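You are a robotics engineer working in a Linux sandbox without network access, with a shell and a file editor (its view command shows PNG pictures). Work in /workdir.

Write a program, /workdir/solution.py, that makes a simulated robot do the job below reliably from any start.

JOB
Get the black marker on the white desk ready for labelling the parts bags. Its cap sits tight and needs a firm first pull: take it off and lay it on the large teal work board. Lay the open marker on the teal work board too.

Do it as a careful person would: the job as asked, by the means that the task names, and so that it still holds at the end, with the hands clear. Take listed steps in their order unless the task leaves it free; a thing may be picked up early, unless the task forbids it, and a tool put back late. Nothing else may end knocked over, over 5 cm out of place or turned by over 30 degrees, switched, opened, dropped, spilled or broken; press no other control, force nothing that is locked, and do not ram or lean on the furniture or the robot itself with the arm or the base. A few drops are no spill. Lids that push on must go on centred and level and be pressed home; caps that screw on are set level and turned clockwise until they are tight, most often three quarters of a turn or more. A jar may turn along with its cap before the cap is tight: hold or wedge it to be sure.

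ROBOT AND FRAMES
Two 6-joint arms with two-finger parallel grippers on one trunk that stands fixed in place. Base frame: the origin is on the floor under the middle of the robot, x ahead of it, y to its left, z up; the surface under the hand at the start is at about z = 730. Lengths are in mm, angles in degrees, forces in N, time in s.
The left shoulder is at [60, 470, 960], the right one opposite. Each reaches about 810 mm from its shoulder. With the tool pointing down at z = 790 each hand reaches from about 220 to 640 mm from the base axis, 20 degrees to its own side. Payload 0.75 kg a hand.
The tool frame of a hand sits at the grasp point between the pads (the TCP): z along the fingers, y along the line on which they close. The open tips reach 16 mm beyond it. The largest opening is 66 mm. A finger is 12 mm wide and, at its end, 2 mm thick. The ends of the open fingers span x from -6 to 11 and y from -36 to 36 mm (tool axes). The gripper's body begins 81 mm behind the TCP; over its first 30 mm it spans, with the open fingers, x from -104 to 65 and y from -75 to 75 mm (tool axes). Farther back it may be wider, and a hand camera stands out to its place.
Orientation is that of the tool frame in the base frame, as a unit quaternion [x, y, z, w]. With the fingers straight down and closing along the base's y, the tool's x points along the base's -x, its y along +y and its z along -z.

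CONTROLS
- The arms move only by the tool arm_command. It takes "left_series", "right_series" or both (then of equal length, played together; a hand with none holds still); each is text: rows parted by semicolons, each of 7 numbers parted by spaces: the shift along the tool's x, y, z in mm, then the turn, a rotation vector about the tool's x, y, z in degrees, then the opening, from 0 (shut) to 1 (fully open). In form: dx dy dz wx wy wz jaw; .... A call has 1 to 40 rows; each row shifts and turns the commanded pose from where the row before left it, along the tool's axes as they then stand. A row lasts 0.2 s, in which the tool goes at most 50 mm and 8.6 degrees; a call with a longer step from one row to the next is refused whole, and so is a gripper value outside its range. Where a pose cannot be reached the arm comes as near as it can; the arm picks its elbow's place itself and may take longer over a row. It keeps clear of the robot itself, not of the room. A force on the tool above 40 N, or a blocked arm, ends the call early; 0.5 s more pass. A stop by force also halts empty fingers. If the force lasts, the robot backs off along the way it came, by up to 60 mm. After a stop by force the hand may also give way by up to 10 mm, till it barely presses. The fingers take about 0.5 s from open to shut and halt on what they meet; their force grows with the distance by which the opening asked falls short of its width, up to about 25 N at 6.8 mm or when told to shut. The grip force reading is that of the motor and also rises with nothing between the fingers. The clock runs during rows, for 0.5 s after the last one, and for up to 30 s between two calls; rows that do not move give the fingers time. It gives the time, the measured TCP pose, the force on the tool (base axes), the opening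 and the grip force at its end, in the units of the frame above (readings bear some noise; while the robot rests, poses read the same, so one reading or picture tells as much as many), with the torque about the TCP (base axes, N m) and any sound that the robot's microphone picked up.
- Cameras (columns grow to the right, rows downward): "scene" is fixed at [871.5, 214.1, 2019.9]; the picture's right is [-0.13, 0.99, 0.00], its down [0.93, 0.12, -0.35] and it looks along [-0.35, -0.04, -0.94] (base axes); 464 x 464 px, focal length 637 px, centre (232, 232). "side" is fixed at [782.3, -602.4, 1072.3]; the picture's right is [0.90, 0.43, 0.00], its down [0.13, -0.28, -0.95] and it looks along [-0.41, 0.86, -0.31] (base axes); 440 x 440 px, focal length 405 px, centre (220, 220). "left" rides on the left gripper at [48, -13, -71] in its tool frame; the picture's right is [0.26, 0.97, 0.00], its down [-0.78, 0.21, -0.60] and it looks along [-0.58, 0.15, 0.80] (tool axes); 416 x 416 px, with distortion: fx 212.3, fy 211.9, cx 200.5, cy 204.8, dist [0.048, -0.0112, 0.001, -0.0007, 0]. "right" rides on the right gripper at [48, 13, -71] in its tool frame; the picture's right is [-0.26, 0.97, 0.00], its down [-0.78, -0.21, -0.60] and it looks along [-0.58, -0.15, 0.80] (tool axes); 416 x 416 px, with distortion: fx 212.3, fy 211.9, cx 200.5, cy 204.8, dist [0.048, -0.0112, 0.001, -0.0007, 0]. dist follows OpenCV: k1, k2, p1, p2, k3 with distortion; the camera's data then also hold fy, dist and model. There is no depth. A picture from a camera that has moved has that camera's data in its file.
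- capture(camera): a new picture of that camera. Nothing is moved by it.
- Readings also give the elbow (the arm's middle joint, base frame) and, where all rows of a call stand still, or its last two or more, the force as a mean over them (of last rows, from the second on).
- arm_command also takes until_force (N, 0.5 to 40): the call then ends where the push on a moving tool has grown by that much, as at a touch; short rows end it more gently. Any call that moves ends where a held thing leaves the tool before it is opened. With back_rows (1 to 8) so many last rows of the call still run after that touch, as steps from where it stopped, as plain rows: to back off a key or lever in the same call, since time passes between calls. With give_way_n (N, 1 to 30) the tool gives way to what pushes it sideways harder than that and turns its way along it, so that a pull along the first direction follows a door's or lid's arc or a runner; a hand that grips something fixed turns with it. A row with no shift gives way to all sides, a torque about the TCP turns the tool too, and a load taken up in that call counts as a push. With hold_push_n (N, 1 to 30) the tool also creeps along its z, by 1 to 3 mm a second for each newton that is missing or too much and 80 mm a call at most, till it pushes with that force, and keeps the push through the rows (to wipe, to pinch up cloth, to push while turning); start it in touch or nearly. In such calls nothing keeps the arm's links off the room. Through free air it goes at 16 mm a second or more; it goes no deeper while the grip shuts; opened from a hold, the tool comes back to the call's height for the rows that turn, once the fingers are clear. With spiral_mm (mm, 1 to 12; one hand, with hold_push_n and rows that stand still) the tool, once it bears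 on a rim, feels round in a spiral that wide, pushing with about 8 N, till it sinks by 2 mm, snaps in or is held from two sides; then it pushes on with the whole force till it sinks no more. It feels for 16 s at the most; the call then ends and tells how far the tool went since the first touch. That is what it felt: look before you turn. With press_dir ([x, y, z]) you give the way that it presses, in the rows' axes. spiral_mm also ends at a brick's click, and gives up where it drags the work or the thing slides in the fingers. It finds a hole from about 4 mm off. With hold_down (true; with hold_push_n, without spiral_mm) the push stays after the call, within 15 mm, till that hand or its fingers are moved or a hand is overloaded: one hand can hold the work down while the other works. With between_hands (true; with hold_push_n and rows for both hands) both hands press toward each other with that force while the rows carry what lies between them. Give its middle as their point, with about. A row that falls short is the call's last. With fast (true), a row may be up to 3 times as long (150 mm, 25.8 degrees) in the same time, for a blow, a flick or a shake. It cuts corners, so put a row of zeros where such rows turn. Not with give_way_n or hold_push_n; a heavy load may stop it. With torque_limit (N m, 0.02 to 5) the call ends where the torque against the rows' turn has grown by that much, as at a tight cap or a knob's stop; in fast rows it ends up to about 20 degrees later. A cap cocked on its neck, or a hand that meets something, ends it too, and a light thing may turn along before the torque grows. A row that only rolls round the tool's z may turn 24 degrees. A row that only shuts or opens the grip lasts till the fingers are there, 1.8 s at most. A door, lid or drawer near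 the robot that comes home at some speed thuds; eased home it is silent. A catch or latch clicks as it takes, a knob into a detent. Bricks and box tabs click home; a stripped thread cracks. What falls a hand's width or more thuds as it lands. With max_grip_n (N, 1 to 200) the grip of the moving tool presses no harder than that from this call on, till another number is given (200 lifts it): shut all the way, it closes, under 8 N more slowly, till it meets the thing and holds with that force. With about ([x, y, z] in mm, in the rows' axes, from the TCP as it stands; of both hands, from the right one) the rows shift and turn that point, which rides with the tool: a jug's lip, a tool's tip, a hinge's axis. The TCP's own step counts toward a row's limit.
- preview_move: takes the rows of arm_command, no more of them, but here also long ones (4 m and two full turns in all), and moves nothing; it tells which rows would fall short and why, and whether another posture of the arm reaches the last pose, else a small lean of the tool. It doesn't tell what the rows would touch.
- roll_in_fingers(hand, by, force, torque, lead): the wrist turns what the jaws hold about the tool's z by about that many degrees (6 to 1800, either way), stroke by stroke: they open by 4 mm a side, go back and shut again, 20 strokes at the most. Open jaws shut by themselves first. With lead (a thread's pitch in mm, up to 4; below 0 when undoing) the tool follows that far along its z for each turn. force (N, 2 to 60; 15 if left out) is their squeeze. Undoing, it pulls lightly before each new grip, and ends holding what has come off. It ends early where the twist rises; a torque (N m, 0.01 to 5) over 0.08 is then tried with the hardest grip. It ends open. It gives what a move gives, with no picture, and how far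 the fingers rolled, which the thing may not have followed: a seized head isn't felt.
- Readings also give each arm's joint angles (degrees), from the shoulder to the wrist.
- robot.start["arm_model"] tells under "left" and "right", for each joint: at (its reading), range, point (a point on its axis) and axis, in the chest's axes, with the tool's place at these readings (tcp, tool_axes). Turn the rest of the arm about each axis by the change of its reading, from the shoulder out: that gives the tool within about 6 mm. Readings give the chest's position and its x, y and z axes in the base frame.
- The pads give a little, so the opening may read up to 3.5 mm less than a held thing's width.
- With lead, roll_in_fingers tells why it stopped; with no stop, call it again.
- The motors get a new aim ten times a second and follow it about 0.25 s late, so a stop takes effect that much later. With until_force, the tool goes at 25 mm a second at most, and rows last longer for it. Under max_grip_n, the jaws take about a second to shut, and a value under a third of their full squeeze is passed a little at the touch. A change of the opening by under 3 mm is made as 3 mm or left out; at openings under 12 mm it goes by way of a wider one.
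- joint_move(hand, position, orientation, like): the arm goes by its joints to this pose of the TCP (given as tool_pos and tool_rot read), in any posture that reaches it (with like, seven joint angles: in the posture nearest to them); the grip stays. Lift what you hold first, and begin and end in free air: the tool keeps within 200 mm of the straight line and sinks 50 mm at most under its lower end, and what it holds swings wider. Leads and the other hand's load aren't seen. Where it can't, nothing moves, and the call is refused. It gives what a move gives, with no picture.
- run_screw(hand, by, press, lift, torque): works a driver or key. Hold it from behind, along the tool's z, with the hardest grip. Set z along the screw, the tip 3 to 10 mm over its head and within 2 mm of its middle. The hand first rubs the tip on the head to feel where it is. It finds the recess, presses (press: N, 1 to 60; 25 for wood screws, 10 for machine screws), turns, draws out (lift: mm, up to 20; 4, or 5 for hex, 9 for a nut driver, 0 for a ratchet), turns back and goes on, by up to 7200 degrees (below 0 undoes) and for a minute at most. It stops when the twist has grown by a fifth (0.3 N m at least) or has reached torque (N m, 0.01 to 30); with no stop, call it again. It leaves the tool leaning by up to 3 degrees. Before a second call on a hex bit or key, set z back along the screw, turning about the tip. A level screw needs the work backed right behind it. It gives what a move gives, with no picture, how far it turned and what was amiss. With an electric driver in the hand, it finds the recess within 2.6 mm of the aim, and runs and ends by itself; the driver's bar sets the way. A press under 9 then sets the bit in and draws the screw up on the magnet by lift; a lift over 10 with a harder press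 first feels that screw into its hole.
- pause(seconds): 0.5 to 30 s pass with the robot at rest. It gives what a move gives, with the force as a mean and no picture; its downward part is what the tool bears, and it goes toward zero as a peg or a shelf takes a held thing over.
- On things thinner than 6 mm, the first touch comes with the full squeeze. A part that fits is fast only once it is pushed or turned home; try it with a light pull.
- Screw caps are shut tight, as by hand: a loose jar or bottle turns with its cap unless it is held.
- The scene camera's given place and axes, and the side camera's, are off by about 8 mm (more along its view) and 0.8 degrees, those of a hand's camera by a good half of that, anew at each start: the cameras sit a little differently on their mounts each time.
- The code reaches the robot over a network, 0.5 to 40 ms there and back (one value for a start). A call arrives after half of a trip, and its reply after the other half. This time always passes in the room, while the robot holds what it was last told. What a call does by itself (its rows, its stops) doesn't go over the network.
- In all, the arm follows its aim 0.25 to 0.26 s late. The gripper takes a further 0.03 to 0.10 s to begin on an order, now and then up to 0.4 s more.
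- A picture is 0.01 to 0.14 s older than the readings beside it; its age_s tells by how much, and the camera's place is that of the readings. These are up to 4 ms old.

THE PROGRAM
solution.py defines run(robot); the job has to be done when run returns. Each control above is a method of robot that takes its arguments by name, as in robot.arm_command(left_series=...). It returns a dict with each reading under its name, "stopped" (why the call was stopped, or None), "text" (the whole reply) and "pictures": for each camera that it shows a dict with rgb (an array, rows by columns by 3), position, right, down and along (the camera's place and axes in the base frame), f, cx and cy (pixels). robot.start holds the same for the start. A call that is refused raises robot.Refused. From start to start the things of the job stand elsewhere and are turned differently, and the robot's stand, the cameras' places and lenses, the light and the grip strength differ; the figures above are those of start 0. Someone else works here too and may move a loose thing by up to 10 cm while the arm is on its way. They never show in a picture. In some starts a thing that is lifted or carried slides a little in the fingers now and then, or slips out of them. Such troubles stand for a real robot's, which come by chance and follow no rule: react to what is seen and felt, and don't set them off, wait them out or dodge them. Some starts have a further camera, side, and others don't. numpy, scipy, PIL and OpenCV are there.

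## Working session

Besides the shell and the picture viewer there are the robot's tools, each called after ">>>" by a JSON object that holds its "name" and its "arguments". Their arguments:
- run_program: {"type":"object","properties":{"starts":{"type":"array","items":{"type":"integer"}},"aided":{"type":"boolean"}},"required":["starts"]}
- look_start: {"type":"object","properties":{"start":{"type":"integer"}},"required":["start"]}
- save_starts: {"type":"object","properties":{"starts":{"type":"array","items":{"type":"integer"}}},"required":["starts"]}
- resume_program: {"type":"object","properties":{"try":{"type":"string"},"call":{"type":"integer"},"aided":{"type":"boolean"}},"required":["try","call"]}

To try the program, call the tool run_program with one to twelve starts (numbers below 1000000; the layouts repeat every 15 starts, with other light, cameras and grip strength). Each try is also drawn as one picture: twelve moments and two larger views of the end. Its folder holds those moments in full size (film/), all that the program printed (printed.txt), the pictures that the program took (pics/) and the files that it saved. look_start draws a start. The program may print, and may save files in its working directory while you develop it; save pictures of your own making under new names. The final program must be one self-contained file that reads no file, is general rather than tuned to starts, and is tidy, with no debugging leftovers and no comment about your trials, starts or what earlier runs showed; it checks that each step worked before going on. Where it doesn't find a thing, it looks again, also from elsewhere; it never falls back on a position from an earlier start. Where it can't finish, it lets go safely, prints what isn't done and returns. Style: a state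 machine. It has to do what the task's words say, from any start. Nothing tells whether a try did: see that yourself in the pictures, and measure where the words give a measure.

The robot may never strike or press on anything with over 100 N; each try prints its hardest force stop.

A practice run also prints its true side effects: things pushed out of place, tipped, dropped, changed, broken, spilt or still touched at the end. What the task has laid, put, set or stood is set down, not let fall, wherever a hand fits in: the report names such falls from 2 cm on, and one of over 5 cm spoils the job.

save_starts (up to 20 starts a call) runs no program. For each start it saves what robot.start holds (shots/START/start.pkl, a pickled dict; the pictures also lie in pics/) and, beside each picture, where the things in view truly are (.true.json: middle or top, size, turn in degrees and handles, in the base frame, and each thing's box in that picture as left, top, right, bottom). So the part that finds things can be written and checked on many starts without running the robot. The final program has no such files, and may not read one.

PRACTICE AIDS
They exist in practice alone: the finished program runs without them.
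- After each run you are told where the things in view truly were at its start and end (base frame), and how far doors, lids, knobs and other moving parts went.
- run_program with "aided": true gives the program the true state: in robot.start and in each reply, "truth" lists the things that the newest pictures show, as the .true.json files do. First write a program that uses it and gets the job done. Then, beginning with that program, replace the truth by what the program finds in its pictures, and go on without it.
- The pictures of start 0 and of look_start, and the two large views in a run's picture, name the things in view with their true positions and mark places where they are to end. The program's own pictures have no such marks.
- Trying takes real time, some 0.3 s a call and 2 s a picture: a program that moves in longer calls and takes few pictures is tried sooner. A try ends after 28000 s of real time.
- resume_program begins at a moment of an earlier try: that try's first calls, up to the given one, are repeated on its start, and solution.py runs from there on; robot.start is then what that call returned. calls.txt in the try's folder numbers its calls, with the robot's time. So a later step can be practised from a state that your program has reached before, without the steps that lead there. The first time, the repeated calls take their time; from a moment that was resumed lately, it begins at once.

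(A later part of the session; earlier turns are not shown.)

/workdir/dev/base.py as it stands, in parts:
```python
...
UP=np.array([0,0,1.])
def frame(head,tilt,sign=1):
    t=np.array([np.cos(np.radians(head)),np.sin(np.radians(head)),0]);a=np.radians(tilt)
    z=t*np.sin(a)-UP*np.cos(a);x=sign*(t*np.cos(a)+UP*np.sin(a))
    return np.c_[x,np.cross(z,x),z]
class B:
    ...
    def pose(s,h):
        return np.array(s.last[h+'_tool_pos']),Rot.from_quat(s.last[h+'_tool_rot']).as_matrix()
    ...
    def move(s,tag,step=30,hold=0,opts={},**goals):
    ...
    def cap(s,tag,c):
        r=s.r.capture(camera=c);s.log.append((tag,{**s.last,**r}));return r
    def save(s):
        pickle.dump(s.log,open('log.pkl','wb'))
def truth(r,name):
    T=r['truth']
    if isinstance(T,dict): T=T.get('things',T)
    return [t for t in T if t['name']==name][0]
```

```bash
cd /workdir; ls runs/002_start6 runs/002_start6/*/; grep -E '^[a-z0-9-]+ +[lr] t=' runs/002_start6/printed.txt | cut -c1-230; head -c 700 runs/002_start6/printed.txt; head -20 runs/002_start6/calls.txt | cut -c1-200
```

```text
runs/002_start6:
calls.txt
film
film.png
log.pkl
pics
printed.txt
solution.py

runs/002_start6/film/:
00_0s.png
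01_6s.png
02_6s.png
03_11s.png
04_17s.png
05_17s.png
06_22s.png
07_22s.png
08_28s.png
09_33s.png
10_33s.png
11_35s.png

runs/002_start6/pics/:
000_left.json
000_left.png
000_right.json
000_right.png
000_scene.json
000_scene.png
000_side.json
000_side.png
003_right.json
003_right.png
004_left.json
004_left.png
005_side.json
005_side.png
009_right.json
009_right.png
011_right.json
011_right.png
017_right.json
017_right.png
021_right.json
021_right.png
026_right.json
026_right.png
028_right.json
028_right.png
029_side.json
029_side.png
044_right.json
044_right.png
046_right.json
046_right.png
047_side.json
047_side.png
048_left.json
048_left.png
up         r t=2.9 p=[ 399.4 -120.   926.4] err=[-0.4  0.4 -3.4] rot=[-0.2  0.4  0.4] F=[ 4.8  6.5 -0.3] w=66.0 g=0.1 q=[ 45.8  28.9   0.   74.2   0.2  77.4 135.3] stop=None pics=[]
up         l t=2.9 p=[408.3 294.5 924.9] err=[ 0.6 -0.5 -0.3] rot=[ 0.2  0.3 -0.3] F=[ 4.1 -2.7 -0.1] w=66.0 g=0.0 q=[ 26.7  11.    0.  102.3   0.   67.  116.4] stop=None pics=[]
above      r t=4.4 p=[395.2 -11.  905.9] err=[ 4.2  0.  10.9] rot=[ 0.4 -0.6 -0.2] F=[3.4 2.4 5.9] w=66.0 g=0.1 q=[ 47.1  31.7   0.   79.   26.6  48.9 123. ] stop=None pics=[]
above      l t=4.4 p=[394.2 190.5 903. ] err=[ 3.2 -1.5  7. ] rot=[-0.2 -0.7 -0.1] F=[ 3.3 -0.6  6. ] w=66.0 g=0.0 q=[ 28.3  13.    0.  109.8  36.4  47.5  95.2] stop=None pics=[]
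rest       r t=5.5 p=[394.9 -10.3 904.7] err=[3.9 0.7 9.7] rot=[ 0.5 -0.6 -0.3] F=[2.8 2.2 5.7] w=66.0 g=0.0 q=[ 47.1  31.7   0.   79.2  26.7  48.5 123. ] stop=None pics=[]
low        r t=6.7 p=[393.9  -9.4 836.3] err=[ 2.9  1.6 11.3] rot=[ 0.6 -0.7 -0.2] F=[2.8 2.4 5.7] w=66.0 g=0.1 q=[ 47.3  37.6   0.   83.1  31.8  39.8 116.1] stop=None pics=[]
low        r t=7.6 p=[394.1  -8.2 796.4] err=[ 3.1  2.8 11.4] rot=[ 0.7 -0.7 -0.3] F=[3.4 1.7 5.6] w=66.0 g=0.1 q=[ 47.3  42.2   0.   83.4  35.4  35.7 111.6] stop=None pics=[]
z45        r t=8.8 p=[393.9  -8.5 789.5] err=[2.9 2.5 9.5] rot=[ 0.7 -0.6 -0.3] F=[2.  0.8 5.6] w=66.0 g=0.0 q=[ 47.3  42.9   0.   83.4  35.9  35.1 110.9] stop=None pics=[]
z40        r t=9.9 p=[393.9  -8.1 784.4] err=[2.9 2.9 9.4] rot=[ 0.7 -0.6 -0.2] F=[1.3 0.9 5.3] w=66.0 g=0.0 q=[ 47.3  43.5   0.   83.5  36.5  34.6 110.3] stop=None pics=[]
z35        r t=11.0 p=[393.2  -8.7 778.7] err=[2.2 2.3 8.7] rot=[ 0.5 -0.4 -0.3] F=[-2.9 -2.7  5.9] w=66.0 g=0.0 q=[ 47.4  44.1   0.   83.5  37.   34.2 109.8] stop=None pics=[]
z30        r t=12.1 p=[393.4  -8.4 774.1] err=[2.4 2.6 9.1] rot=[ 0.6 -0.5 -0.1] F=[2.  0.5 4.8] w=66.0 g=0.1 q=[ 47.4  44.7   0.   83.5  37.6  33.7 108.9] stop=None pics=[]
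z25        r t=13.3 p=[392.5  -9.2 768.2] err=[1.5 1.8 8.2] rot=[ 0.4 -0.4 -0. ] F=[-5.8 -6.9  6.4] w=66.0 g=0.0 q=[ 47.4  45.3   0.   83.5  37.9  33.4 108.4] stop=None pics=[]
z20        r t=14.4 p=[392.3  -9.7 763.8] err=[1.3 1.3 8.8] rot=[ 0.4 -0.4 -0. ] F=[-3.4 -5.3  6. ] w=66.0 g=0.0 q=[ 47.4  45.8   0.   83.5  38.3  33.1 108. ] stop=None pics=[]
z15        r t=15.5 p=[392.1  -9.7 758.8] err=[1.1 1.3 8.8] rot=[ 0.3 -0.5 -0. ] F=[-3.6 -4.5  6. ] w=66.0 g=0.0 q=[ 47.4  46.4   0.   83.5  38.8  32.6 107.3] stop=None pics=[]
z10        r t=16.7 p=[391.6 -10.1 753. ] err=[0.6 0.9 8. ] rot=[ 0.3 -0.4 -0. ] F=[-5.1 -5.9  6.6] w=66.0 g=0.0 q=[ 47.4  47.1   0.   83.5  39.4  32.2 106.5] stop=None pics=[]
z5         r t=17.8 p=[391.1 -10.3 748. ] err=[0.1 0.7 8. ] rot=[ 0.3 -0.4  0.2] F=[-5.9 -5.6  5.2] w=66.0 g=0.0 q=[ 47.4  47.7   0.   83.5  40.   31.8 105.8] stop=None pics=[]
z0         r t=18.9 p=[391.1 -10.1 745.9] err=[ 0.1  0.9 10.9] rot=[ 0.4 -0.3  0.2] F=[-11.9 -14.3  11.8] w=66.0 g=0.0 q=[ 47.3  48.    0.   83.4  40.5  31.7 105.2] stop=None pics=[]
z-5        r t=20.1 p=[392.  -9. 746.] err=[ 1.  2. 16.] rot=[ 0.7 -0.3  0.1] F=[-12.7 -17.4  18.3] w=66.0 g=0.0 q=[ 47.3  48.1   0.   83.2  41.   31.6 104.8] stop=None pics=[]
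z0         r t=21.2 p=[392.1  -9.  745.9] err=[ 1.1  2.  10.9] rot=[ 0.6 -0.2 -0.1] F=[-10.  -11.7  11.8] w=66.0 g=0.3 q=[ 47.3  48.1   0.   83.2  40.8  31.6 105.1] stop=None pics=[]
z5         r t=22.4 p=[392.1  -9.1 745.9] err=[1.1 1.9 5.9] rot=[ 0.4 -0.2 -0.3] F=[-4.8 -6.9  6.2] w=66.0 g=0.0 q=[ 47.4  48.1   0.   83.1  40.5  31.7 105.7] stop=None pics=[]
z10        r t=23.5 p=[392.   -9.2 746. ] err=[1.  1.8 1. ] rot=[ 0.3 -0.2 -0.5] F=[-1.4  0.3  0.3] w=66.0 g=0.0 q=[ 47.4  48.1   0.   83.1  40.1  31.7 106.2] stop=None pics=[]
z15        r t=24.6 p=[391.6 -10.1 746. ] err=[ 0.6  0.9 -4. ] rot=[-0.  -0.1 -0.2] F=[ 3.7  5.1 -3.7] w=66.0 g=0.0 q=[ 47.4  48.    0.   83.1  39.4  31.9 106.7] stop=None pics=[]
z20        r t=25.7 p=[390.3 -11.6 746.2] err=[-0.7 -0.6 -8.8] rot=[-0.5  0.1  0.2] F=[ 7.2  6.7 -7.1] w=66.0 g=0.0 q=[ 47.4  47.9   0.   83.1  38.6  32.5 107.3] stop=None pics=[]
z25        r t=26.9 p=[389.5 -12.5 746.5] err=[ -1.5  -1.5 -13.5] rot=[-0.8  0.5  0.1] F=[11.2 13.9 -9.7] w=66.0 g=0.1 q=[ 47.4  47.8   0.   83.1  38.2  32.9 107.8] stop=None pics=[]
z30        r t=28.0 p=[388.7 -13.3 749.8] err=[ -2.3  -2.3 -15.2] rot=[-1.   0.6  0.2] F=[ 12.   13.4 -11.7] w=66.0 g=0.0 q=[ 47.4  47.3   0.   83.2  37.6  33.5 108.5] stop=None pics=[]
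z35        r t=29.1 p=[388.7 -13.4 754.7] err=[ -2.3  -2.4 -15.3] rot=[-1.1  0.7  0.1] F=[ 11.2  12.8 -11.5] w=66.0 g=0.0 q=[ 47.4  46.7   0.   83.3  37.1  34.  109.1] stop=None pics=[]
touch      r t=30.3 p=[389.3 -13.4 754.3] err=[-1.7 -2.4 29.3] rot=[-1.1  0.5  0.2] F=[-3.  -3.4  0.3] w=66.0 g=0.0 q=[ 47.4  46.7   0.   83.3  37.   33.8 109.1] stop=stopped in row 3 (right hand): the force on the tool changed by
still      r t=31.4 p=[389.2 -13.3 754.4] err=[-1.8 -2.3 29.4] rot=[-1.1  0.5  0.2] F=[-2.1 -3.1 -0.4] w=66.0 g=0.0 q=[ 47.4  46.7   0.   83.3  37.   33.8 109.1] stop=None pics=[]
shut       r t=33.1 p=[389.1 -13.  756.2] err=[-1.9 -2.  31.2] rot=[-0.8  0.7  0.3] F=[-4.9 -5.5  1.4] w=0.0 g=22.5 q=[ 47.3  46.6   0.   83.2  37.4  34.2 108.7] stop=None pics=[]
lift       r t=34.5 p=[388.2 -15.5 769.4] err=[-2.8 -4.5 14.4] rot=[-1.8  1.3  0.1] F=[ 10.6  11.1 -11. ] w=0.0 g=22.2 q=[ 47.3  44.9   0.   83.2  34.6  36.3 112. ] stop=None pics=[]
[{'name': 'black marker', 'centre': [391.0, 14.0, 735.0], 'size': [10.0, 10.0, 128.0], 'yaw': 0.0, 'tilt': 90, 'foot_top_z': [728.0, 742.0]}, {'name': 'work board', 'centre': [638.0, 178.0, 736.0], 'size': [460.0, 350.0, 12.0], 'yaw': 89.0, 'tilt': 0, 'foot_top_z': [730.0, 742.0]}, {'name': 'open plastic bag', 'centre': [500.0, 355.0, 789.0], 'corners': [[475.0, 400.0, 843.0], [475.0, 310.0, 843.0], [525.0, 310.0, 743.0], [525.0, 400.0, 843.0]], 'top_z': 843.0}, {'name': 'small plastic bag', 'centre': [508.0, 248.0, 744.0], 'corners': [[457.0, 218.0, 743.0], [557.0, 209.0, 746.0], [563.0, 278.
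up         r t=2.9 p=[ 399.4 -120.   926.4] err=[-0.4  0.4 -3.4] rot=[-0.2  0.4  0.4] F=[ 4.8  6.5 1 2.9 s arm_command
2 4.4 s arm_command
3 4.4 s capture
4 4.4 s capture
5 4.4 s capture
6 5.5 s arm_command
7 6.7 s arm_command
8 6.7 s capture
9 7.6 s arm_command
10 7.6 s capture
11 8.8 s arm_command
12 9.9 s arm_command
13 11.0 s arm_command
14 12.1 s arm_command
15 12.2 s capture
16 13.3 s arm_command
17 14.4 s arm_command
18 15.5 s arm_command
19 15.6 s capture
20 16.7 s arm_command
```

View /workdir/runs/002_start6/film.png

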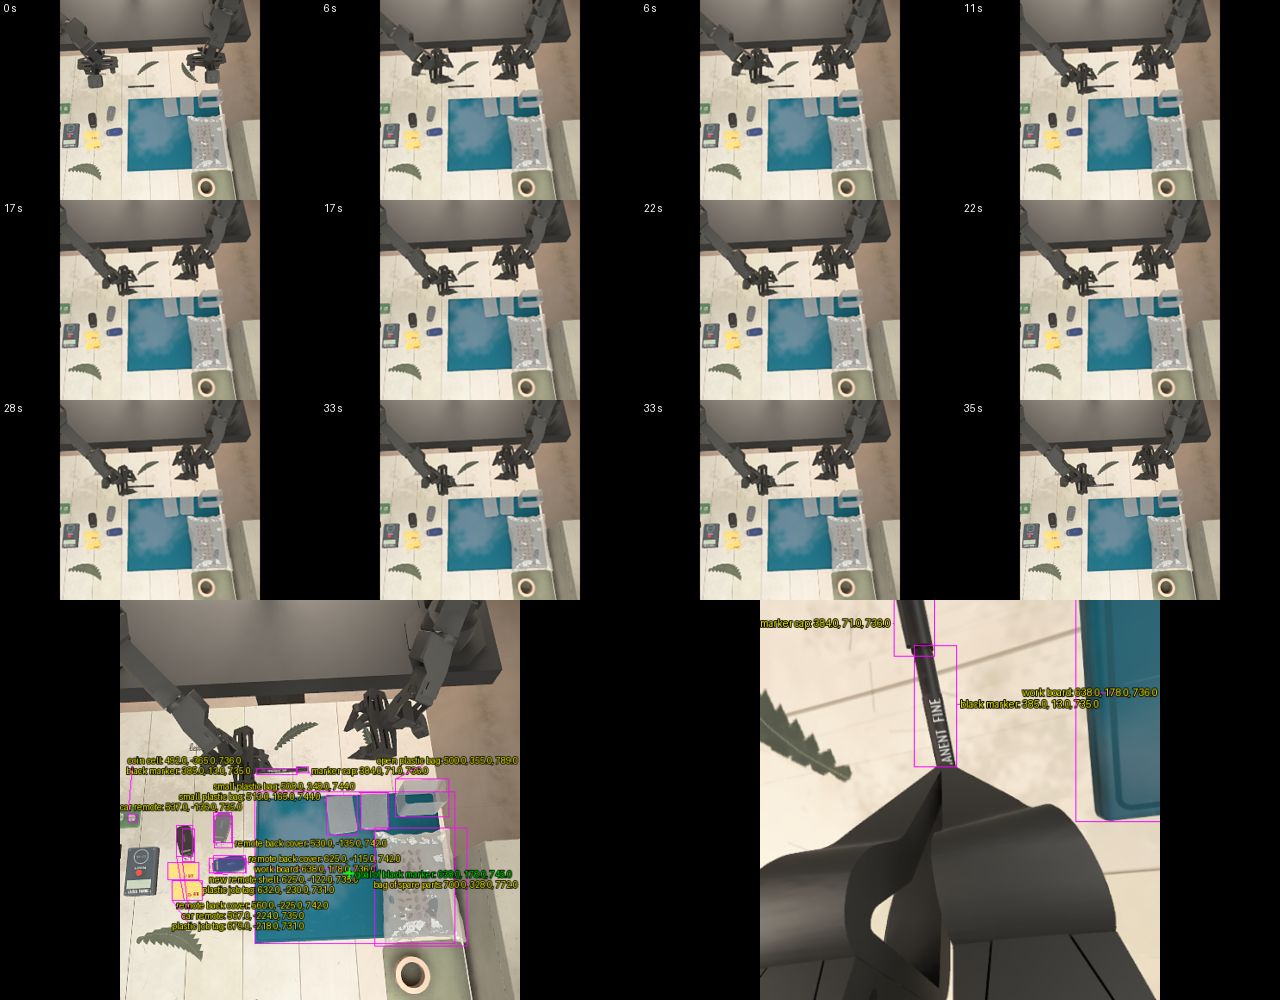

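```bash
cd /workdir; cat > dev/mont.py <<'E'
import cv2,numpy as np,sys,glob,os
def mont(files,out,cols=4,size=400):
    ims=[]
    for f in files:
        im=cv2.resize(cv2.imread(f),(size,size),interpolation=cv2.INTER_AREA if size<416 else cv2.INTER_CUBIC)
        cv2.putText(im,f.split('/')[-3][:14]+' '+os.path.basename(f)[:-4],(4,14),0,.45,(0,0,255),1);ims.append(im)
    while len(ims)%cols: ims.append(np.zeros_like(ims[0]))
    cv2.imwrite(out,np.vstack([np.hstack(ims[i:i+cols]) for i in range(0,len(ims),cols)]))
if __name__=='__main__':
    mont(sys.argv[3:],'/tmp/a.png',int(sys.argv[1]),int(sys.argv[2]))
E
P=runs/002_start6/pics; python3 dev/mont.py 4 400 $P/003_right.png $P/004_left.png $P/005_side.png $P/009_right.png $P/011_right.png $P/017_right.png $P/021_right.png $P/028_right.png $P/029_side.png $P/044_right.png $P/047_side.png $P/048_left.png
```

```text
(no output)
```

View /tmp/a.png

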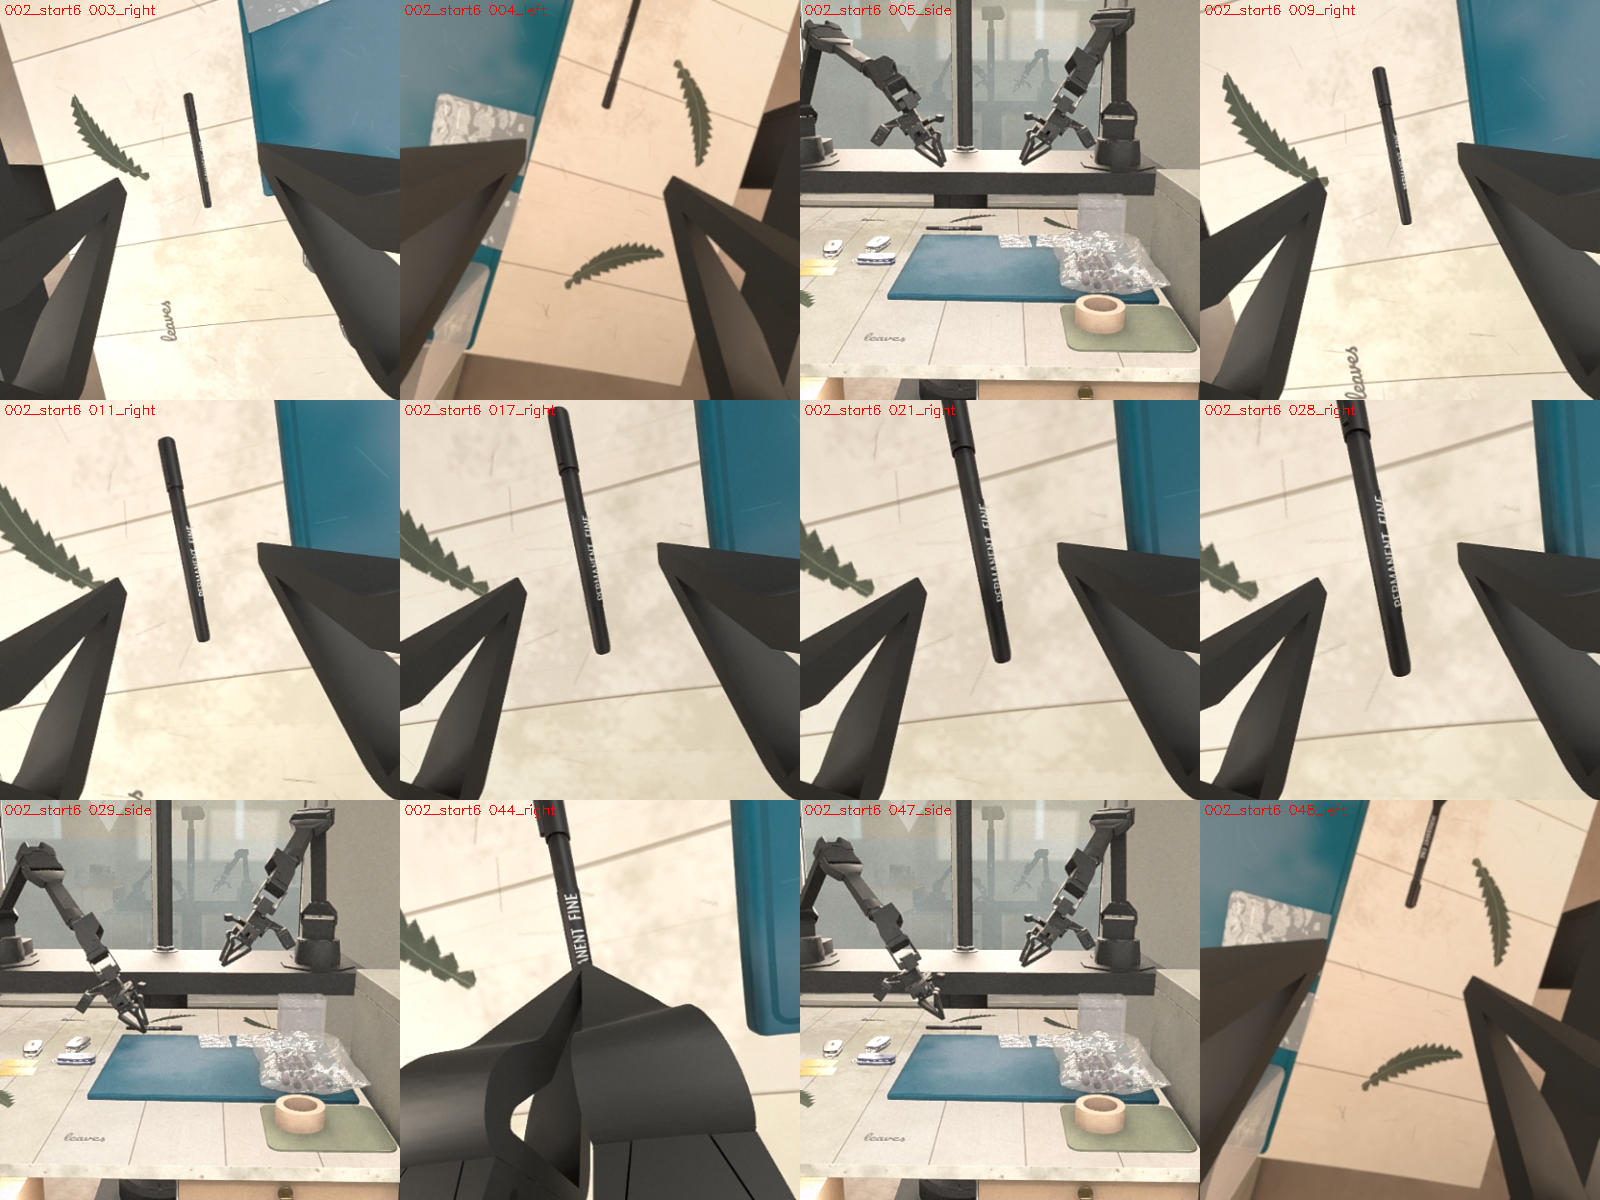

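```bash
cd /workdir; cat >> dev/base.py <<'E'
def touch(b,h,step=3):
    zs=[b.pose(h)[0][2]]
    for i in range(30):
        b.move('down',**{h:(b.cmd[h][0]-UP*step,)})
        zs.append(b.pose(h)[0][2])
        if i>1 and zs[-3]-zs[-1]<step*0.7: break
    b.move('ease',**{h:(b.cmd[h][0]+UP*6,)})
def settle(b,h,p):
    for i in range(2):
        e=p-b.pose(h)[0];e[2]=0
        b.move('settle',**{h:(b.cmd[h][0]+e-UP*4,)})
E
cat > dev/e2.py <<'E'
def run(robot):
    b=B(robot)
    m=np.array(truth(robot.start,'black marker')['centre']);c=np.array(truth(robot.start,'marker cap')['centre'])
    g=m+[0,-35,0]
    r=b.move('up',right=(b.cmd['right'][0],frame(90,0)),left=(b.cmd['left'][0],frame(-90,0)))
    r=b.move('above',right=(g+[0,0,160],frame(90,30)),left=(c+[0,120,160],frame(-90,30)))
    b.cap('a','right');b.cap('a','left')
    b.move('low',right=(g+[0,0,40],None,.5));settle(b,'right',g);b.cap('c','right')
    touch(b,'right');b.cap('e','right')
    r=b.move('shut',right=(None,None,0),hold=3)
    b.cap('f','right')
    g2=c+[0,7,0]
    b.move('l1',left=(g2+[0,40,80],));b.cap('g','left')
    b.move('l2',left=(g2+[0,0,40],None,.5));settle(b,'left',g2);b.cap('g','left');b.cap('g','side')
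    touch(b,'left');b.cap('e','left')
    r=b.move('shut',left=(None,None,0),hold=3)
    b.cap('f','left');b.cap('f','side')
    for i in range(4):
        b.move('lift',left=(b.cmd['left'][0]+UP*7,),right=(b.cmd['right'][0]+UP*7,))
    b.cap('f','left');b.cap('f','right');b.cap('f','side')
    for i in range(14):
        r=b.move('pull',left=(b.cmd['left'][0]+[0,4,0],),right=(b.cmd['right'][0]-[0,4,0],))
        if r['stopped']:print(r['text'])
        if 'sound' in r['text'] or 'hear' in r['text']: print(r['text'])
    b.cap('f','left');b.cap('f','right');b.cap('f','side')
    b.save()
E
cat dev/base.py dev/e2.py > solution.py
```

```text
(no output)
```

>>> {"name": "run_program", "arguments": {"starts": [6], "aided": true}}

```text
start 6: the program ran to its end; ended at 43 s after 68 calls; force stops 0; side effects: marker is still touched; picture: runs/003_start6/film.png
truly, at the start (base frame, mm): black marker middle [391.0, 14.0, 735.0], turned 0.0 degrees; work board middle [638.0, 178.0, 736.0], turned 89.0 degrees; open plastic bag middle [500.0, 355.0, 789.0]; small plastic bag middle [508.0, 248.0, 744.0]; remote back cover middle [530.0, -135.0, 742.0], turned 170.0 degrees; car remote middle [537.0, -136.0, 735.0], turned 170.0 degrees; small plastic bag middle [513.0, 165.0, 744.0]; remote back cover middle [560.0, -225.0, 742.0], turned -170.0 degrees; car remote middle [567.0, -224.0, 735.0], turned -170.0 degrees; marker cap middle [391.0, 72.0, 736.0], turned 0.0 degrees; remote back cover middle [625.0, -115.0, 742.0], turned 94.0 degrees; new remote shell middle [625.0, -122.0, 735.0], turned 94.0 degrees; coin cell middle [492.0, -365.0, 736.0], turned -90.0 degrees; plastic job tag middle [632.0, -230.0, 731.0], turned -94.0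 degrees; bag of spare parts middle [700.0, 328.0, 772.0]; coin cell middle [489.0, -395.0, 736.0], turned -90.0 degrees
truly, at the end (base frame, mm): black marker middle [383.0, -44.0, 746.0], turned 1.0 degrees; work board middle [638.0, 178.0, 736.0], turned 89.0 degrees; marker cap middle [381.0, 15.0, 746.0], turned 1.0 degrees; small plastic bag middle [513.0, 165.0, 744.0]; remote back cover middle [530.0, -135.0, 742.0], turned 170.0 degrees; car remote middle [537.0, -136.0, 735.0], turned 170.0 degrees; small plastic bag middle [508.0, 248.0, 744.0]; remote back cover middle [560.0, -225.0, 742.0], turned -170.0 degrees; car remote middle [567.0, -224.0, 735.0], turned -170.0 degrees; remote back cover middle [625.0, -115.0, 742.0], turned 94.0 degrees; open plastic bag middle [500.0, 355.0, 789.0]; new remote shell middle [625.0, -122.0, 735.0], turned 94.0 degrees; plastic job tag middle [632.0, -230.0, 731.0], turned -94.0 degrees; coin cell middle [492.0, -365.0, 736.0], turned -90.0 degrees; plastic job tag middle [679.0, -218.0, 731.0], turned -87.0 degrees; coin cell middle [489.0, -395.0, 736.0], turned -90.0 degrees
9.2 762.5] err=[ -2.9   1.8 -12.5] rot=[ 1.3  1.  -0.3] F=[ 11.  -10.4  -9.1] w=0.0 g=23.8 q=[ 38.5  37.    0.  102.   47.2  31.9  89.7] stop=None pics=[]
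pull       r t=39.0 p=[382.7 -55.9 755.4] err=[ -4.7  -1.5 -12.6] rot=[-1.1  1.   0.3] F=[ 12.5  13.2 -10.1] w=8.4 g=32.1 q=[44.2 41.9  0.  93.5 43.2 31.7 99.4] stop=None pics=[]
pull       l t=39.7 p=[389.  112.8 762.9] err=[ -2.5   1.4 -12.1] rot=[ 1.2  1.  -0.2] F=[11.  -9.1 -9.7] w=0.0 g=23.9 q=[ 38.1  36.7   0.  102.6  47.5  31.9  89. ] stop=None pics=[]
pull       r t=39.7 p=[383.2 -59.9 755.2] err=[ -4.2  -1.5 -12.8] rot=[-1.   1.1  0.4] F=[ 13.1  12.7 -10.7] w=8.4 g=32.4 q=[43.8 41.6  0.  94.2 43.8 31.7 98.4] stop=None pics=[]
pull       l t=40.5 p=[387.6 116.6 763.8] err=[ -3.9   1.2 -11.2] rot=[ 1.2  1.1 -0.3] F=[11.  -9.6 -8.7] w=0.0 g=23.8 q=[ 37.8  36.1   0.  103.5  48.   31.9  88.1] stop=None pics=[]
pull       r t=40.5 p=[383.3 -63.6 755.3] err=[ -4.1  -1.2 -12.7] rot=[-1.   1.1  0.2] F=[13.4 13.5 -9.7] w=8.4 g=31.7 q=[43.4 41.2  0.  94.9 44.2 31.6 97.6] stop=None pics=[]
pull       l t=41.2 p=[388.3 120.5 763.8] err=[ -3.2   1.1 -11.2] rot=[ 1.2  1.1 -0.3] F=[10.5 -9.3 -9.2] w=0.0 g=23.9 q=[ 37.3  35.9   0.  104.   48.3  31.9  87.3] stop=None pics=[]
pull       r t=41.2 p=[383.6 -67.6 755.5] err=[ -3.8  -1.2 -12.5] rot=[-1.   1.1  0.2] F=[12.  12.2 -9.8] w=8.4 g=32.1 q=[43.  40.9  0.  95.6 44.7 31.6 96.8] stop=None pics=[]
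pull       l t=41.9 p=[388.  124.4 763.7] err=[ -3.5   1.  -11.3] rot=[ 1.2  1.1 -0.3] F=[11.3 -9.5 -9.2] w=0.0 g=23.8 q=[ 36.9  35.6   0.  104.7  48.7  31.9  86.5] stop=None pics=[]
pull       r t=41.9 p=[383.7 -70.9 755.5] err=[ -3.7  -0.5 -12.5] rot=[-1.   1.1  0.2] F=[13.3 12.5 -9.8] w=8.4 g=31.9 q=[42.7 40.6  0.  96.3 45.3 31.4 95.8] stop=None pics=[]
pull       l t=42.6 p=[388.  128.4 763.4] err=[ -3.5   1.  -11.6] rot=[ 1.1  1.2 -0.2] F=[ 11.3  -9.2 -10.7] w=0.0 g=24.4 q=[ 36.5  35.4   0.  105.3  49.3  31.9  85.5] stop=None pics=[]
pull       r t=42.6 p=[383.3 -75.2 755.7] err=[ -4.1  -0.8 -12.3] rot=[-0.8  1.1  0.2] F=[ 13.4  11.9 -10.5] w=8.4 g=32.2 q=[42.3 40.2  0.  97.2 45.9 31.3 94.8] stop=None pics=[]
pull       l t=43.4 p=[388.  131.8 764.3] err=[ -3.5   0.4 -10.7] rot=[ 1.1  1.  -0.3] F=[11.3 -8.7 -9. ] w=0.0 g=23.8 q=[ 36.1  35.    0.  105.8  49.5  31.9  84.8] stop=None pics=[]
pull       r t=43.4 p=[383.1 -78.8 756.2] err=[ -4.3  -0.4 -11.8] rot=[-0.8  1.1  0.2] F=[ 13.   11.5 -10.5] w=8.4 g=32.6 q=[42.  39.8  0.  97.9 46.4 31.2 93.9] stop=None pics=[]
```

```bash
cd /workdir; grep -E '^[a-z0-9-]+ +[lr] t=' runs/003_start6/printed.txt | cut -c1-125 | sed -n 5,48p;  python3 dev/mont.py 4 400 $(ls runs/003_start6/pics/*.png | tail -13 | head -12)
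```

```text
low        r t=5.8 p=[394.3 -19.8 786.7] err=[ 3.3  1.2 11.7] rot=[ 0.6 -0.6  0. ] F=[3.5 3.  5.1] w=33.0 g=0.1 q=[ 46.4  42.
settle     r t=6.6 p=[391.3 -20.8 782.7] err=[ 3.6  1.4 11.7] rot=[ 0.7 -0.7 -0. ] F=[3.2 2.7 5.3] w=33.0 g=0.0 q=[ 46.5  42.
settle     r t=7.3 p=[390.4 -21.3 777.8] err=[ 3.   1.1 10.8] rot=[ 0.6 -0.6  0. ] F=[ 0.1 -1.8  5.9] w=33.0 g=0.1 q=[ 46.6  
down       r t=8.0 p=[390.1 -21.2 773.8] err=[2.7 1.2 9.8] rot=[ 0.5 -0.6 -0.2] F=[-1.1 -2.4  6.3] w=33.0 g=0.0 q=[ 46.6  43.
down       r t=8.8 p=[389.6 -21.5 770. ] err=[2.2 0.9 9. ] rot=[ 0.4 -0.6 -0.1] F=[-2.7 -4.2  5.9] w=33.0 g=0.0 q=[ 46.6  43.
down       r t=9.5 p=[389.  -21.4 765.9] err=[1.6 1.  7.9] rot=[ 0.4 -0.4 -0. ] F=[-5.4 -5.8  7. ] w=33.0 g=0.0 q=[ 46.7  43.
down       r t=10.2 p=[388.7 -21.8 762.3] err=[1.3 0.6 7.3] rot=[ 0.3 -0.3 -0. ] F=[-5.2 -5.5  6.2] w=33.0 g=0.1 q=[ 46.7  44
down       r t=10.9 p=[388.  -22.  758.8] err=[0.6 0.4 6.8] rot=[ 0.3 -0.3  0. ] F=[-7.5 -8.5  6. ] w=33.0 g=0.1 q=[ 46.7  44
down       r t=11.7 p=[388.4 -21.9 756.7] err=[1.  0.5 7.7] rot=[ 0.3 -0.4 -0. ] F=[-6.2 -6.9  6.5] w=33.0 g=0.0 q=[ 46.7  45
down       r t=12.4 p=[388.1 -22.1 753.9] err=[0.7 0.3 7.9] rot=[ 0.3 -0.4  0.2] F=[-7.6 -7.5  7. ] w=33.0 g=0.0 q=[ 46.7  45
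down       r t=13.1 p=[388.  -22.  750.7] err=[0.6 0.4 7.7] rot=[ 0.3 -0.3 -0. ] F=[-6.9 -8.7  7.1] w=33.0 g=0.1 q=[ 46.7  45
down       r t=13.8 p=[387.8 -22.3 746.8] err=[0.4 0.1 6.8] rot=[ 0.2 -0.2 -0.1] F=[-8.  -8.2  7.3] w=33.0 g=0.1 q=[ 46.7  46
down       r t=14.6 p=[388.1 -21.8 745.9] err=[0.7 0.6 8.9] rot=[ 0.3 -0.3 -0. ] F=[-11.2 -12.1  10.1] w=33.2 g=0.9 q=[ 46.7 
down       r t=15.3 p=[388.7 -21.3 746. ] err=[ 1.3  1.1 12. ] rot=[ 0.7 -0.5  0. ] F=[-10.5 -13.5  14.5] w=33.4 g=1.1 q=[ 46
ease       r t=16.0 p=[388.7 -21.4 746. ] err=[1.3 1.  6. ] rot=[ 0.3 -0.3 -0.3] F=[-8.9 -9.4  6.6] w=33.2 g=0.7 q=[ 46.7  46
shut       r t=17.6 p=[387.6 -21.2 746.1] err=[0.2 1.2 6.1] rot=[ 0.2 -0.3  0.3] F=[-11.9 -10.9   4.8] w=8.5 g=31.8 q=[ 46.8 
l1         l t=18.9 p=[389.3 122.4 819.1] err=[-1.7  3.4  3.1] rot=[ 0.3  0.1 -0.1] F=[-10.1   8.8   4.8] w=66.0 g=0.0 q=[ 37
l2         l t=19.9 p=[390.6  83.2 778.1] err=[-0.4  4.2  2.1] rot=[ 0.2 -0.1 -0.3] F=[-9.5  8.9  5.6] w=33.0 g=0.1 q=[41.  3
settle     l t=20.6 p=[390.9  78.4 774.2] err=[-0.5  3.6  2.2] rot=[ 0.2 -0.1 -0.3] F=[-8.7  9.9  6.1] w=33.0 g=0.0 q=[41.4 3
settle     l t=21.3 p=[391.3  78.3 769.7] err=[-0.2  2.9  1.7] rot=[0.3 0.1 0.1] F=[-9.1  9.   6.5] w=33.0 g=0.0 q=[41.4 38.4
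down       l t=22.1 p=[391.5  77.7 767.2] err=[0.  2.3 2.2] rot=[0.1 0.1 0.1] F=[-9.1  9.9  6.3] w=33.0 g=0.1 q=[41.4 38.8  0
down       l t=22.8 p=[392.   77.4 765. ] err=[0.5 2.  3. ] rot=[ 0.1  0.1 -0. ] F=[-9.   9.2  5.9] w=33.0 g=0.1 q=[41.4 39.2
down       l t=23.5 p=[392.1  77.3 762.5] err=[0.6 1.9 3.5] rot=[ 0.2 -0.  -0.1] F=[-7.7  8.3  6.6] w=33.0 g=0.2 q=[41.4 39.5
down       l t=24.2 p=[392.1  77.4 758.7] err=[0.6 2.  2.7] rot=[ 0.   0.2 -0. ] F=[-6.5  7.7  5.3] w=33.0 g=0.0 q=[41.4 40. 
down       l t=25.0 p=[392.   77.3 756.3] err=[0.5 1.9 3.3] rot=[ 0.  0. -0.] F=[-6.4  6.1  6.3] w=33.0 g=0.1 q=[41.4 40.4  0
down       l t=25.7 p=[391.9  77.6 753.2] err=[0.4 2.2 3.2] rot=[ 0.1  0.1 -0. ] F=[-8.9  8.   6.3] w=33.0 g=0.0 q=[41.4 40.8
down       l t=26.4 p=[391.7  77.6 750.7] err=[0.2 2.2 3.7] rot=[ 0.1  0.  -0.2] F=[-8.5  7.9  7.3] w=33.0 g=0.7 q=[41.4 41.1
down       l t=27.1 p=[392.   76.7 749.8] err=[0.5 1.3 5.8] rot=[-0.2 -0.  -0.1] F=[-7.9  8.9 10.6] w=33.4 g=1.0 q=[41.4 41.3
down       l t=27.9 p=[392.3  76.  749.6] err=[0.8 0.6 8.6] rot=[-0.4 -0.1 -0.1] F=[-10.4  11.4  12.7] w=33.4 g=1.4 q=[41.4 4
ease       l t=28.6 p=[392.2  76.  749.4] err=[0.7 0.6 2.4] rot=[-0.3  0.2  0.5] F=[-5.   6.2  5.9] w=33.2 g=0.8 q=[41.5 41.4
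shut       l t=30.1 p=[390.2  74.8 750.9] err=[-1.3 -0.6  3.9] rot=[ 0.2 -0.1 -0.5] F=[-7.9  6.2  5.4] w=0.0 g=23.9 q=[41.8 4
lift       l t=30.9 p=[390.2  76.6 750.2] err=[-1.3  1.2 -3.8] rot=[ 0.6  0.  -0.2] F=[ 0.3 -2.1 -2.1] w=0.0 g=23.5 q=[41.8 4
lift       r t=30.9 p=[391.7 -22.5 745.6] err=[ 4.3 -0.1 -1.4] rot=[ 0.2 -0.1 -0.5] F=[ 3.7  2.4 -2.1] w=8.4 g=32.1 q=[ 46.4 
lift       l t=31.6 p=[388.   78.4 749.1] err=[ -3.5   3.  -11.9] rot=[ 1.2  0.7 -0.4] F=[ 7.  -8.7 -8.9] w=0.0 g=23.5 q=[41.
lift       r t=31.6 p=[389.3 -23.7 746.2] err=[ 1.9 -1.3 -7.8] rot=[-0.3  0.4 -0.5] F=[12.5 11.7 -7.8] w=8.4 g=32.0 q=[ 46.5 
lift       l t=32.3 p=[388.3  78.3 754.7] err=[ -3.2   2.9 -13.3] rot=[ 1.3  0.8 -0.2] F=[  9.3  -9.6 -10.1] w=0.0 g=23.3 q=[
lift       r t=32.3 p=[387.  -25.7 747.1] err=[ -0.4  -3.3 -13.9] rot=[-0.9  0.6 -0.2] F=[ 12.7  12.5 -11.1] w=8.4 g=31.9 q=[
lift       l t=33.0 p=[388.2  78.3 761.3] err=[ -3.3   2.9 -13.7] rot=[1.4 0.8 0. ] F=[  8.9  -8.1 -10.4] w=0.0 g=24.0 q=[41.
lift       r t=33.0 p=[386.5 -25.8 753.3] err=[ -0.9  -3.4 -14.7] rot=[-1.   0.6 -0.2] F=[ 13.   11.3 -11. ] w=8.4 g=31.6 q=[
pull       l t=33.9 p=[387.3  80.7 762.1] err=[ -4.2   1.3 -12.9] rot=[ 1.3  1.  -0.1] F=[ 11.3 -11.5  -9.4] w=0.0 g=23.5 q=[
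pull       r t=33.9 p=[384.6 -28.8 753.2] err=[ -2.8  -2.4 -14.8] rot=[-1.2  0.8  0.1] F=[ 11.9  13.8 -10.6] w=8.4 g=32.0 q=[
pull       l t=34.6 p=[388.2  85.  761. ] err=[ -3.3   1.6 -14. ] rot=[ 1.4  1.  -0.3] F=[ 10.7 -11.1 -10. ] w=0.0 g=23.3 q=[
pull       r t=34.6 p=[383.4 -32.2 752.9] err=[ -4.   -1.8 -15.1] rot=[-1.2  1.   0.2] F=[ 13.1  14.1 -10.1] w=8.4 g=32.4 q=[
pull       l t=35.3 p=[388.1  89.  761.9] err=[ -3.4   1.6 -13.1] rot=[ 1.4  1.  -0.3] F=[ 11.3 -10.8  -9.1] w=0.0 g=23.7 q=[
```

View /tmp/a.png

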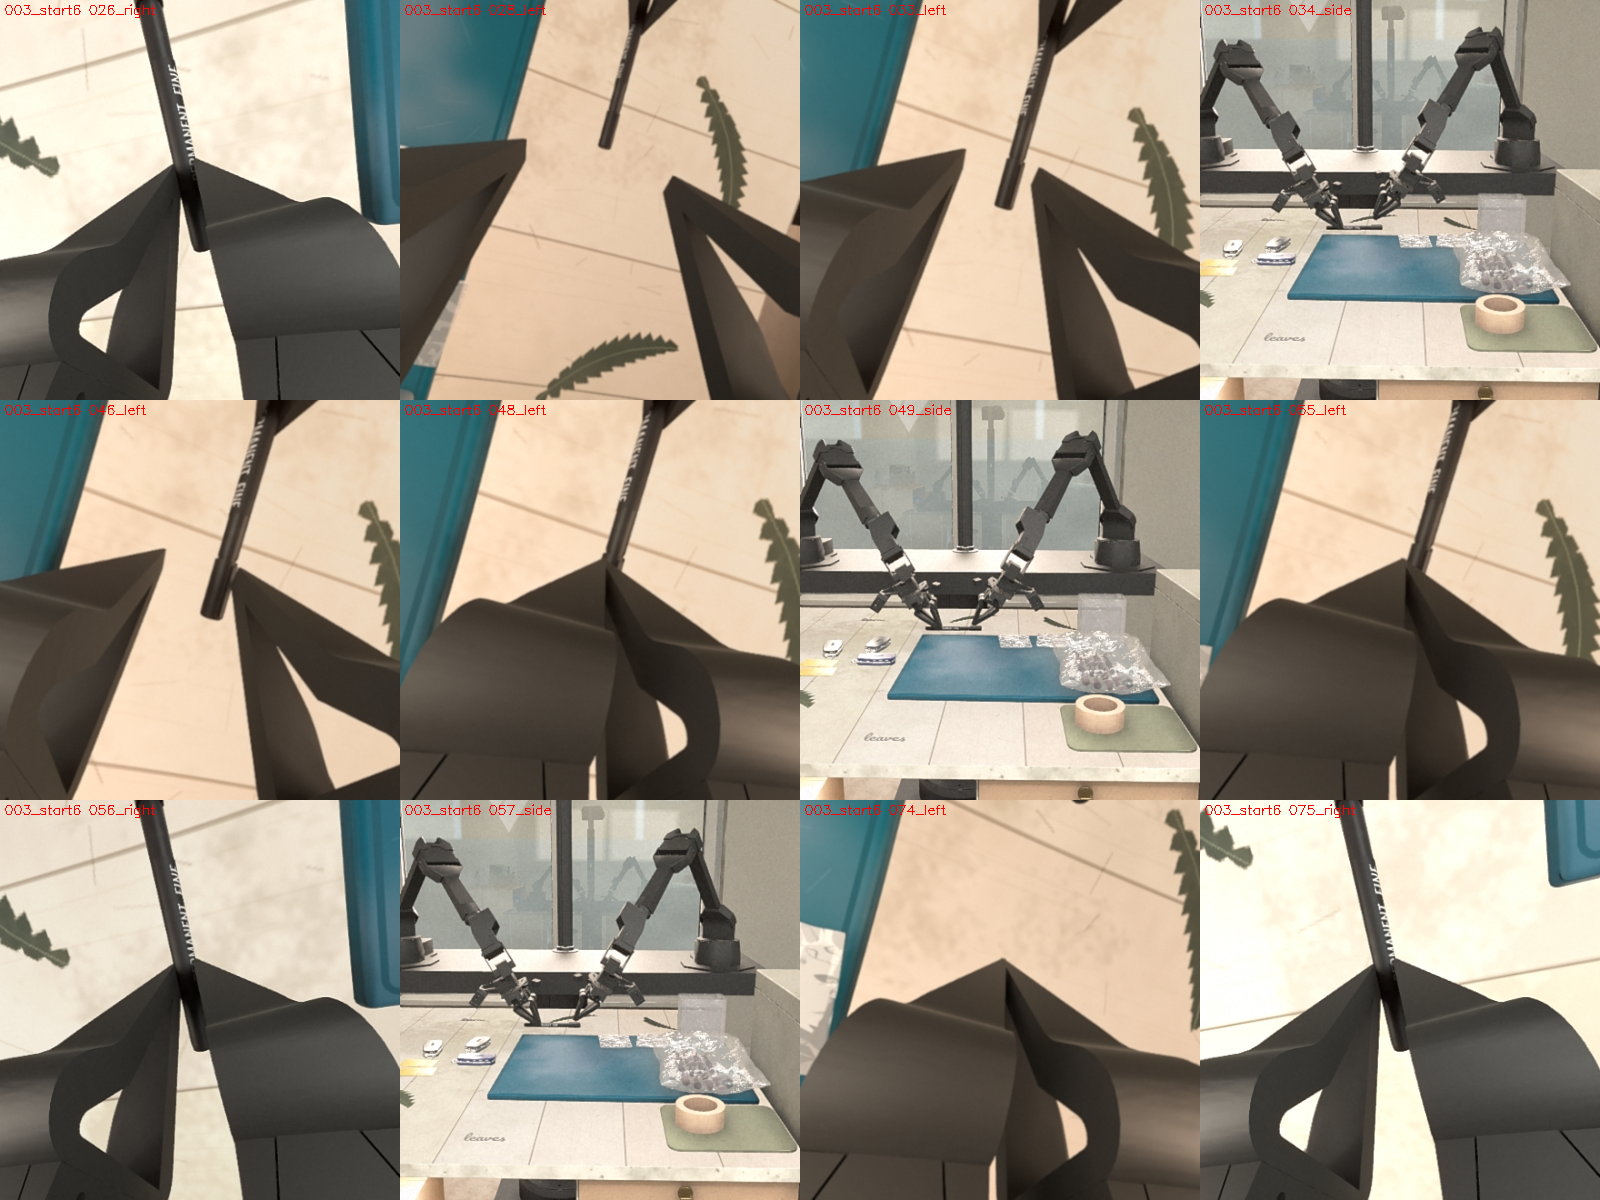

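```bash
cd /workdir; ls runs/003_start6/pics/*.png | xargs -n1 basename | tr '\n' ' '; python3 - <<'E'
import cv2,numpy as np
P='/workdir/runs/'
rows=[]
for fs in [['002_start6/pics/011_right','003_start6/pics/024_right'],['003_start6/pics/028_left','003_start6/pics/033_left'],['002_start6/pics/046_right','003_start6/pics/074_left']]:
    r=[]
    for f in fs:
        im=cv2.imread(P+f+'.png')[130:230,100:300]
        im=(255*(im/255.)**.6).astype(np.uint8)
        im=cv2.resize(im,None,fx=4,fy=4,interpolation=cv2.INTER_CUBIC)
        for x in range(100,300,20): cv2.putText(im,str(x),((x-100)*4,10),0,.35,(0,0,255)); cv2.line(im,((x-100)*4+2,0),((x-100)*4+2,20),(0,0,255))
        for y in range(140,230,20): cv2.putText(im,str(y),(0,(y-130)*4),0,.35,(0,0,255)); cv2.line(im,(0,(y-130)*4+2),(20,(y-130)*4+2),(0,0,255))
        r.append(im)
    rows.append(np.hstack(r))
cv2.imwrite('/tmp/a.png',np.vstack(rows))
E
```

```text
000_left.png 000_right.png 000_scene.png 000_side.png 003_right.png 004_left.png 009_right.png 024_right.png 026_right.png 028_left.png 033_left.png 034_side.png 046_left.png 048_left.png 049_side.png 055_left.png 056_right.png 057_side.png 074_left.png 075_right.png 076_side.png 
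```

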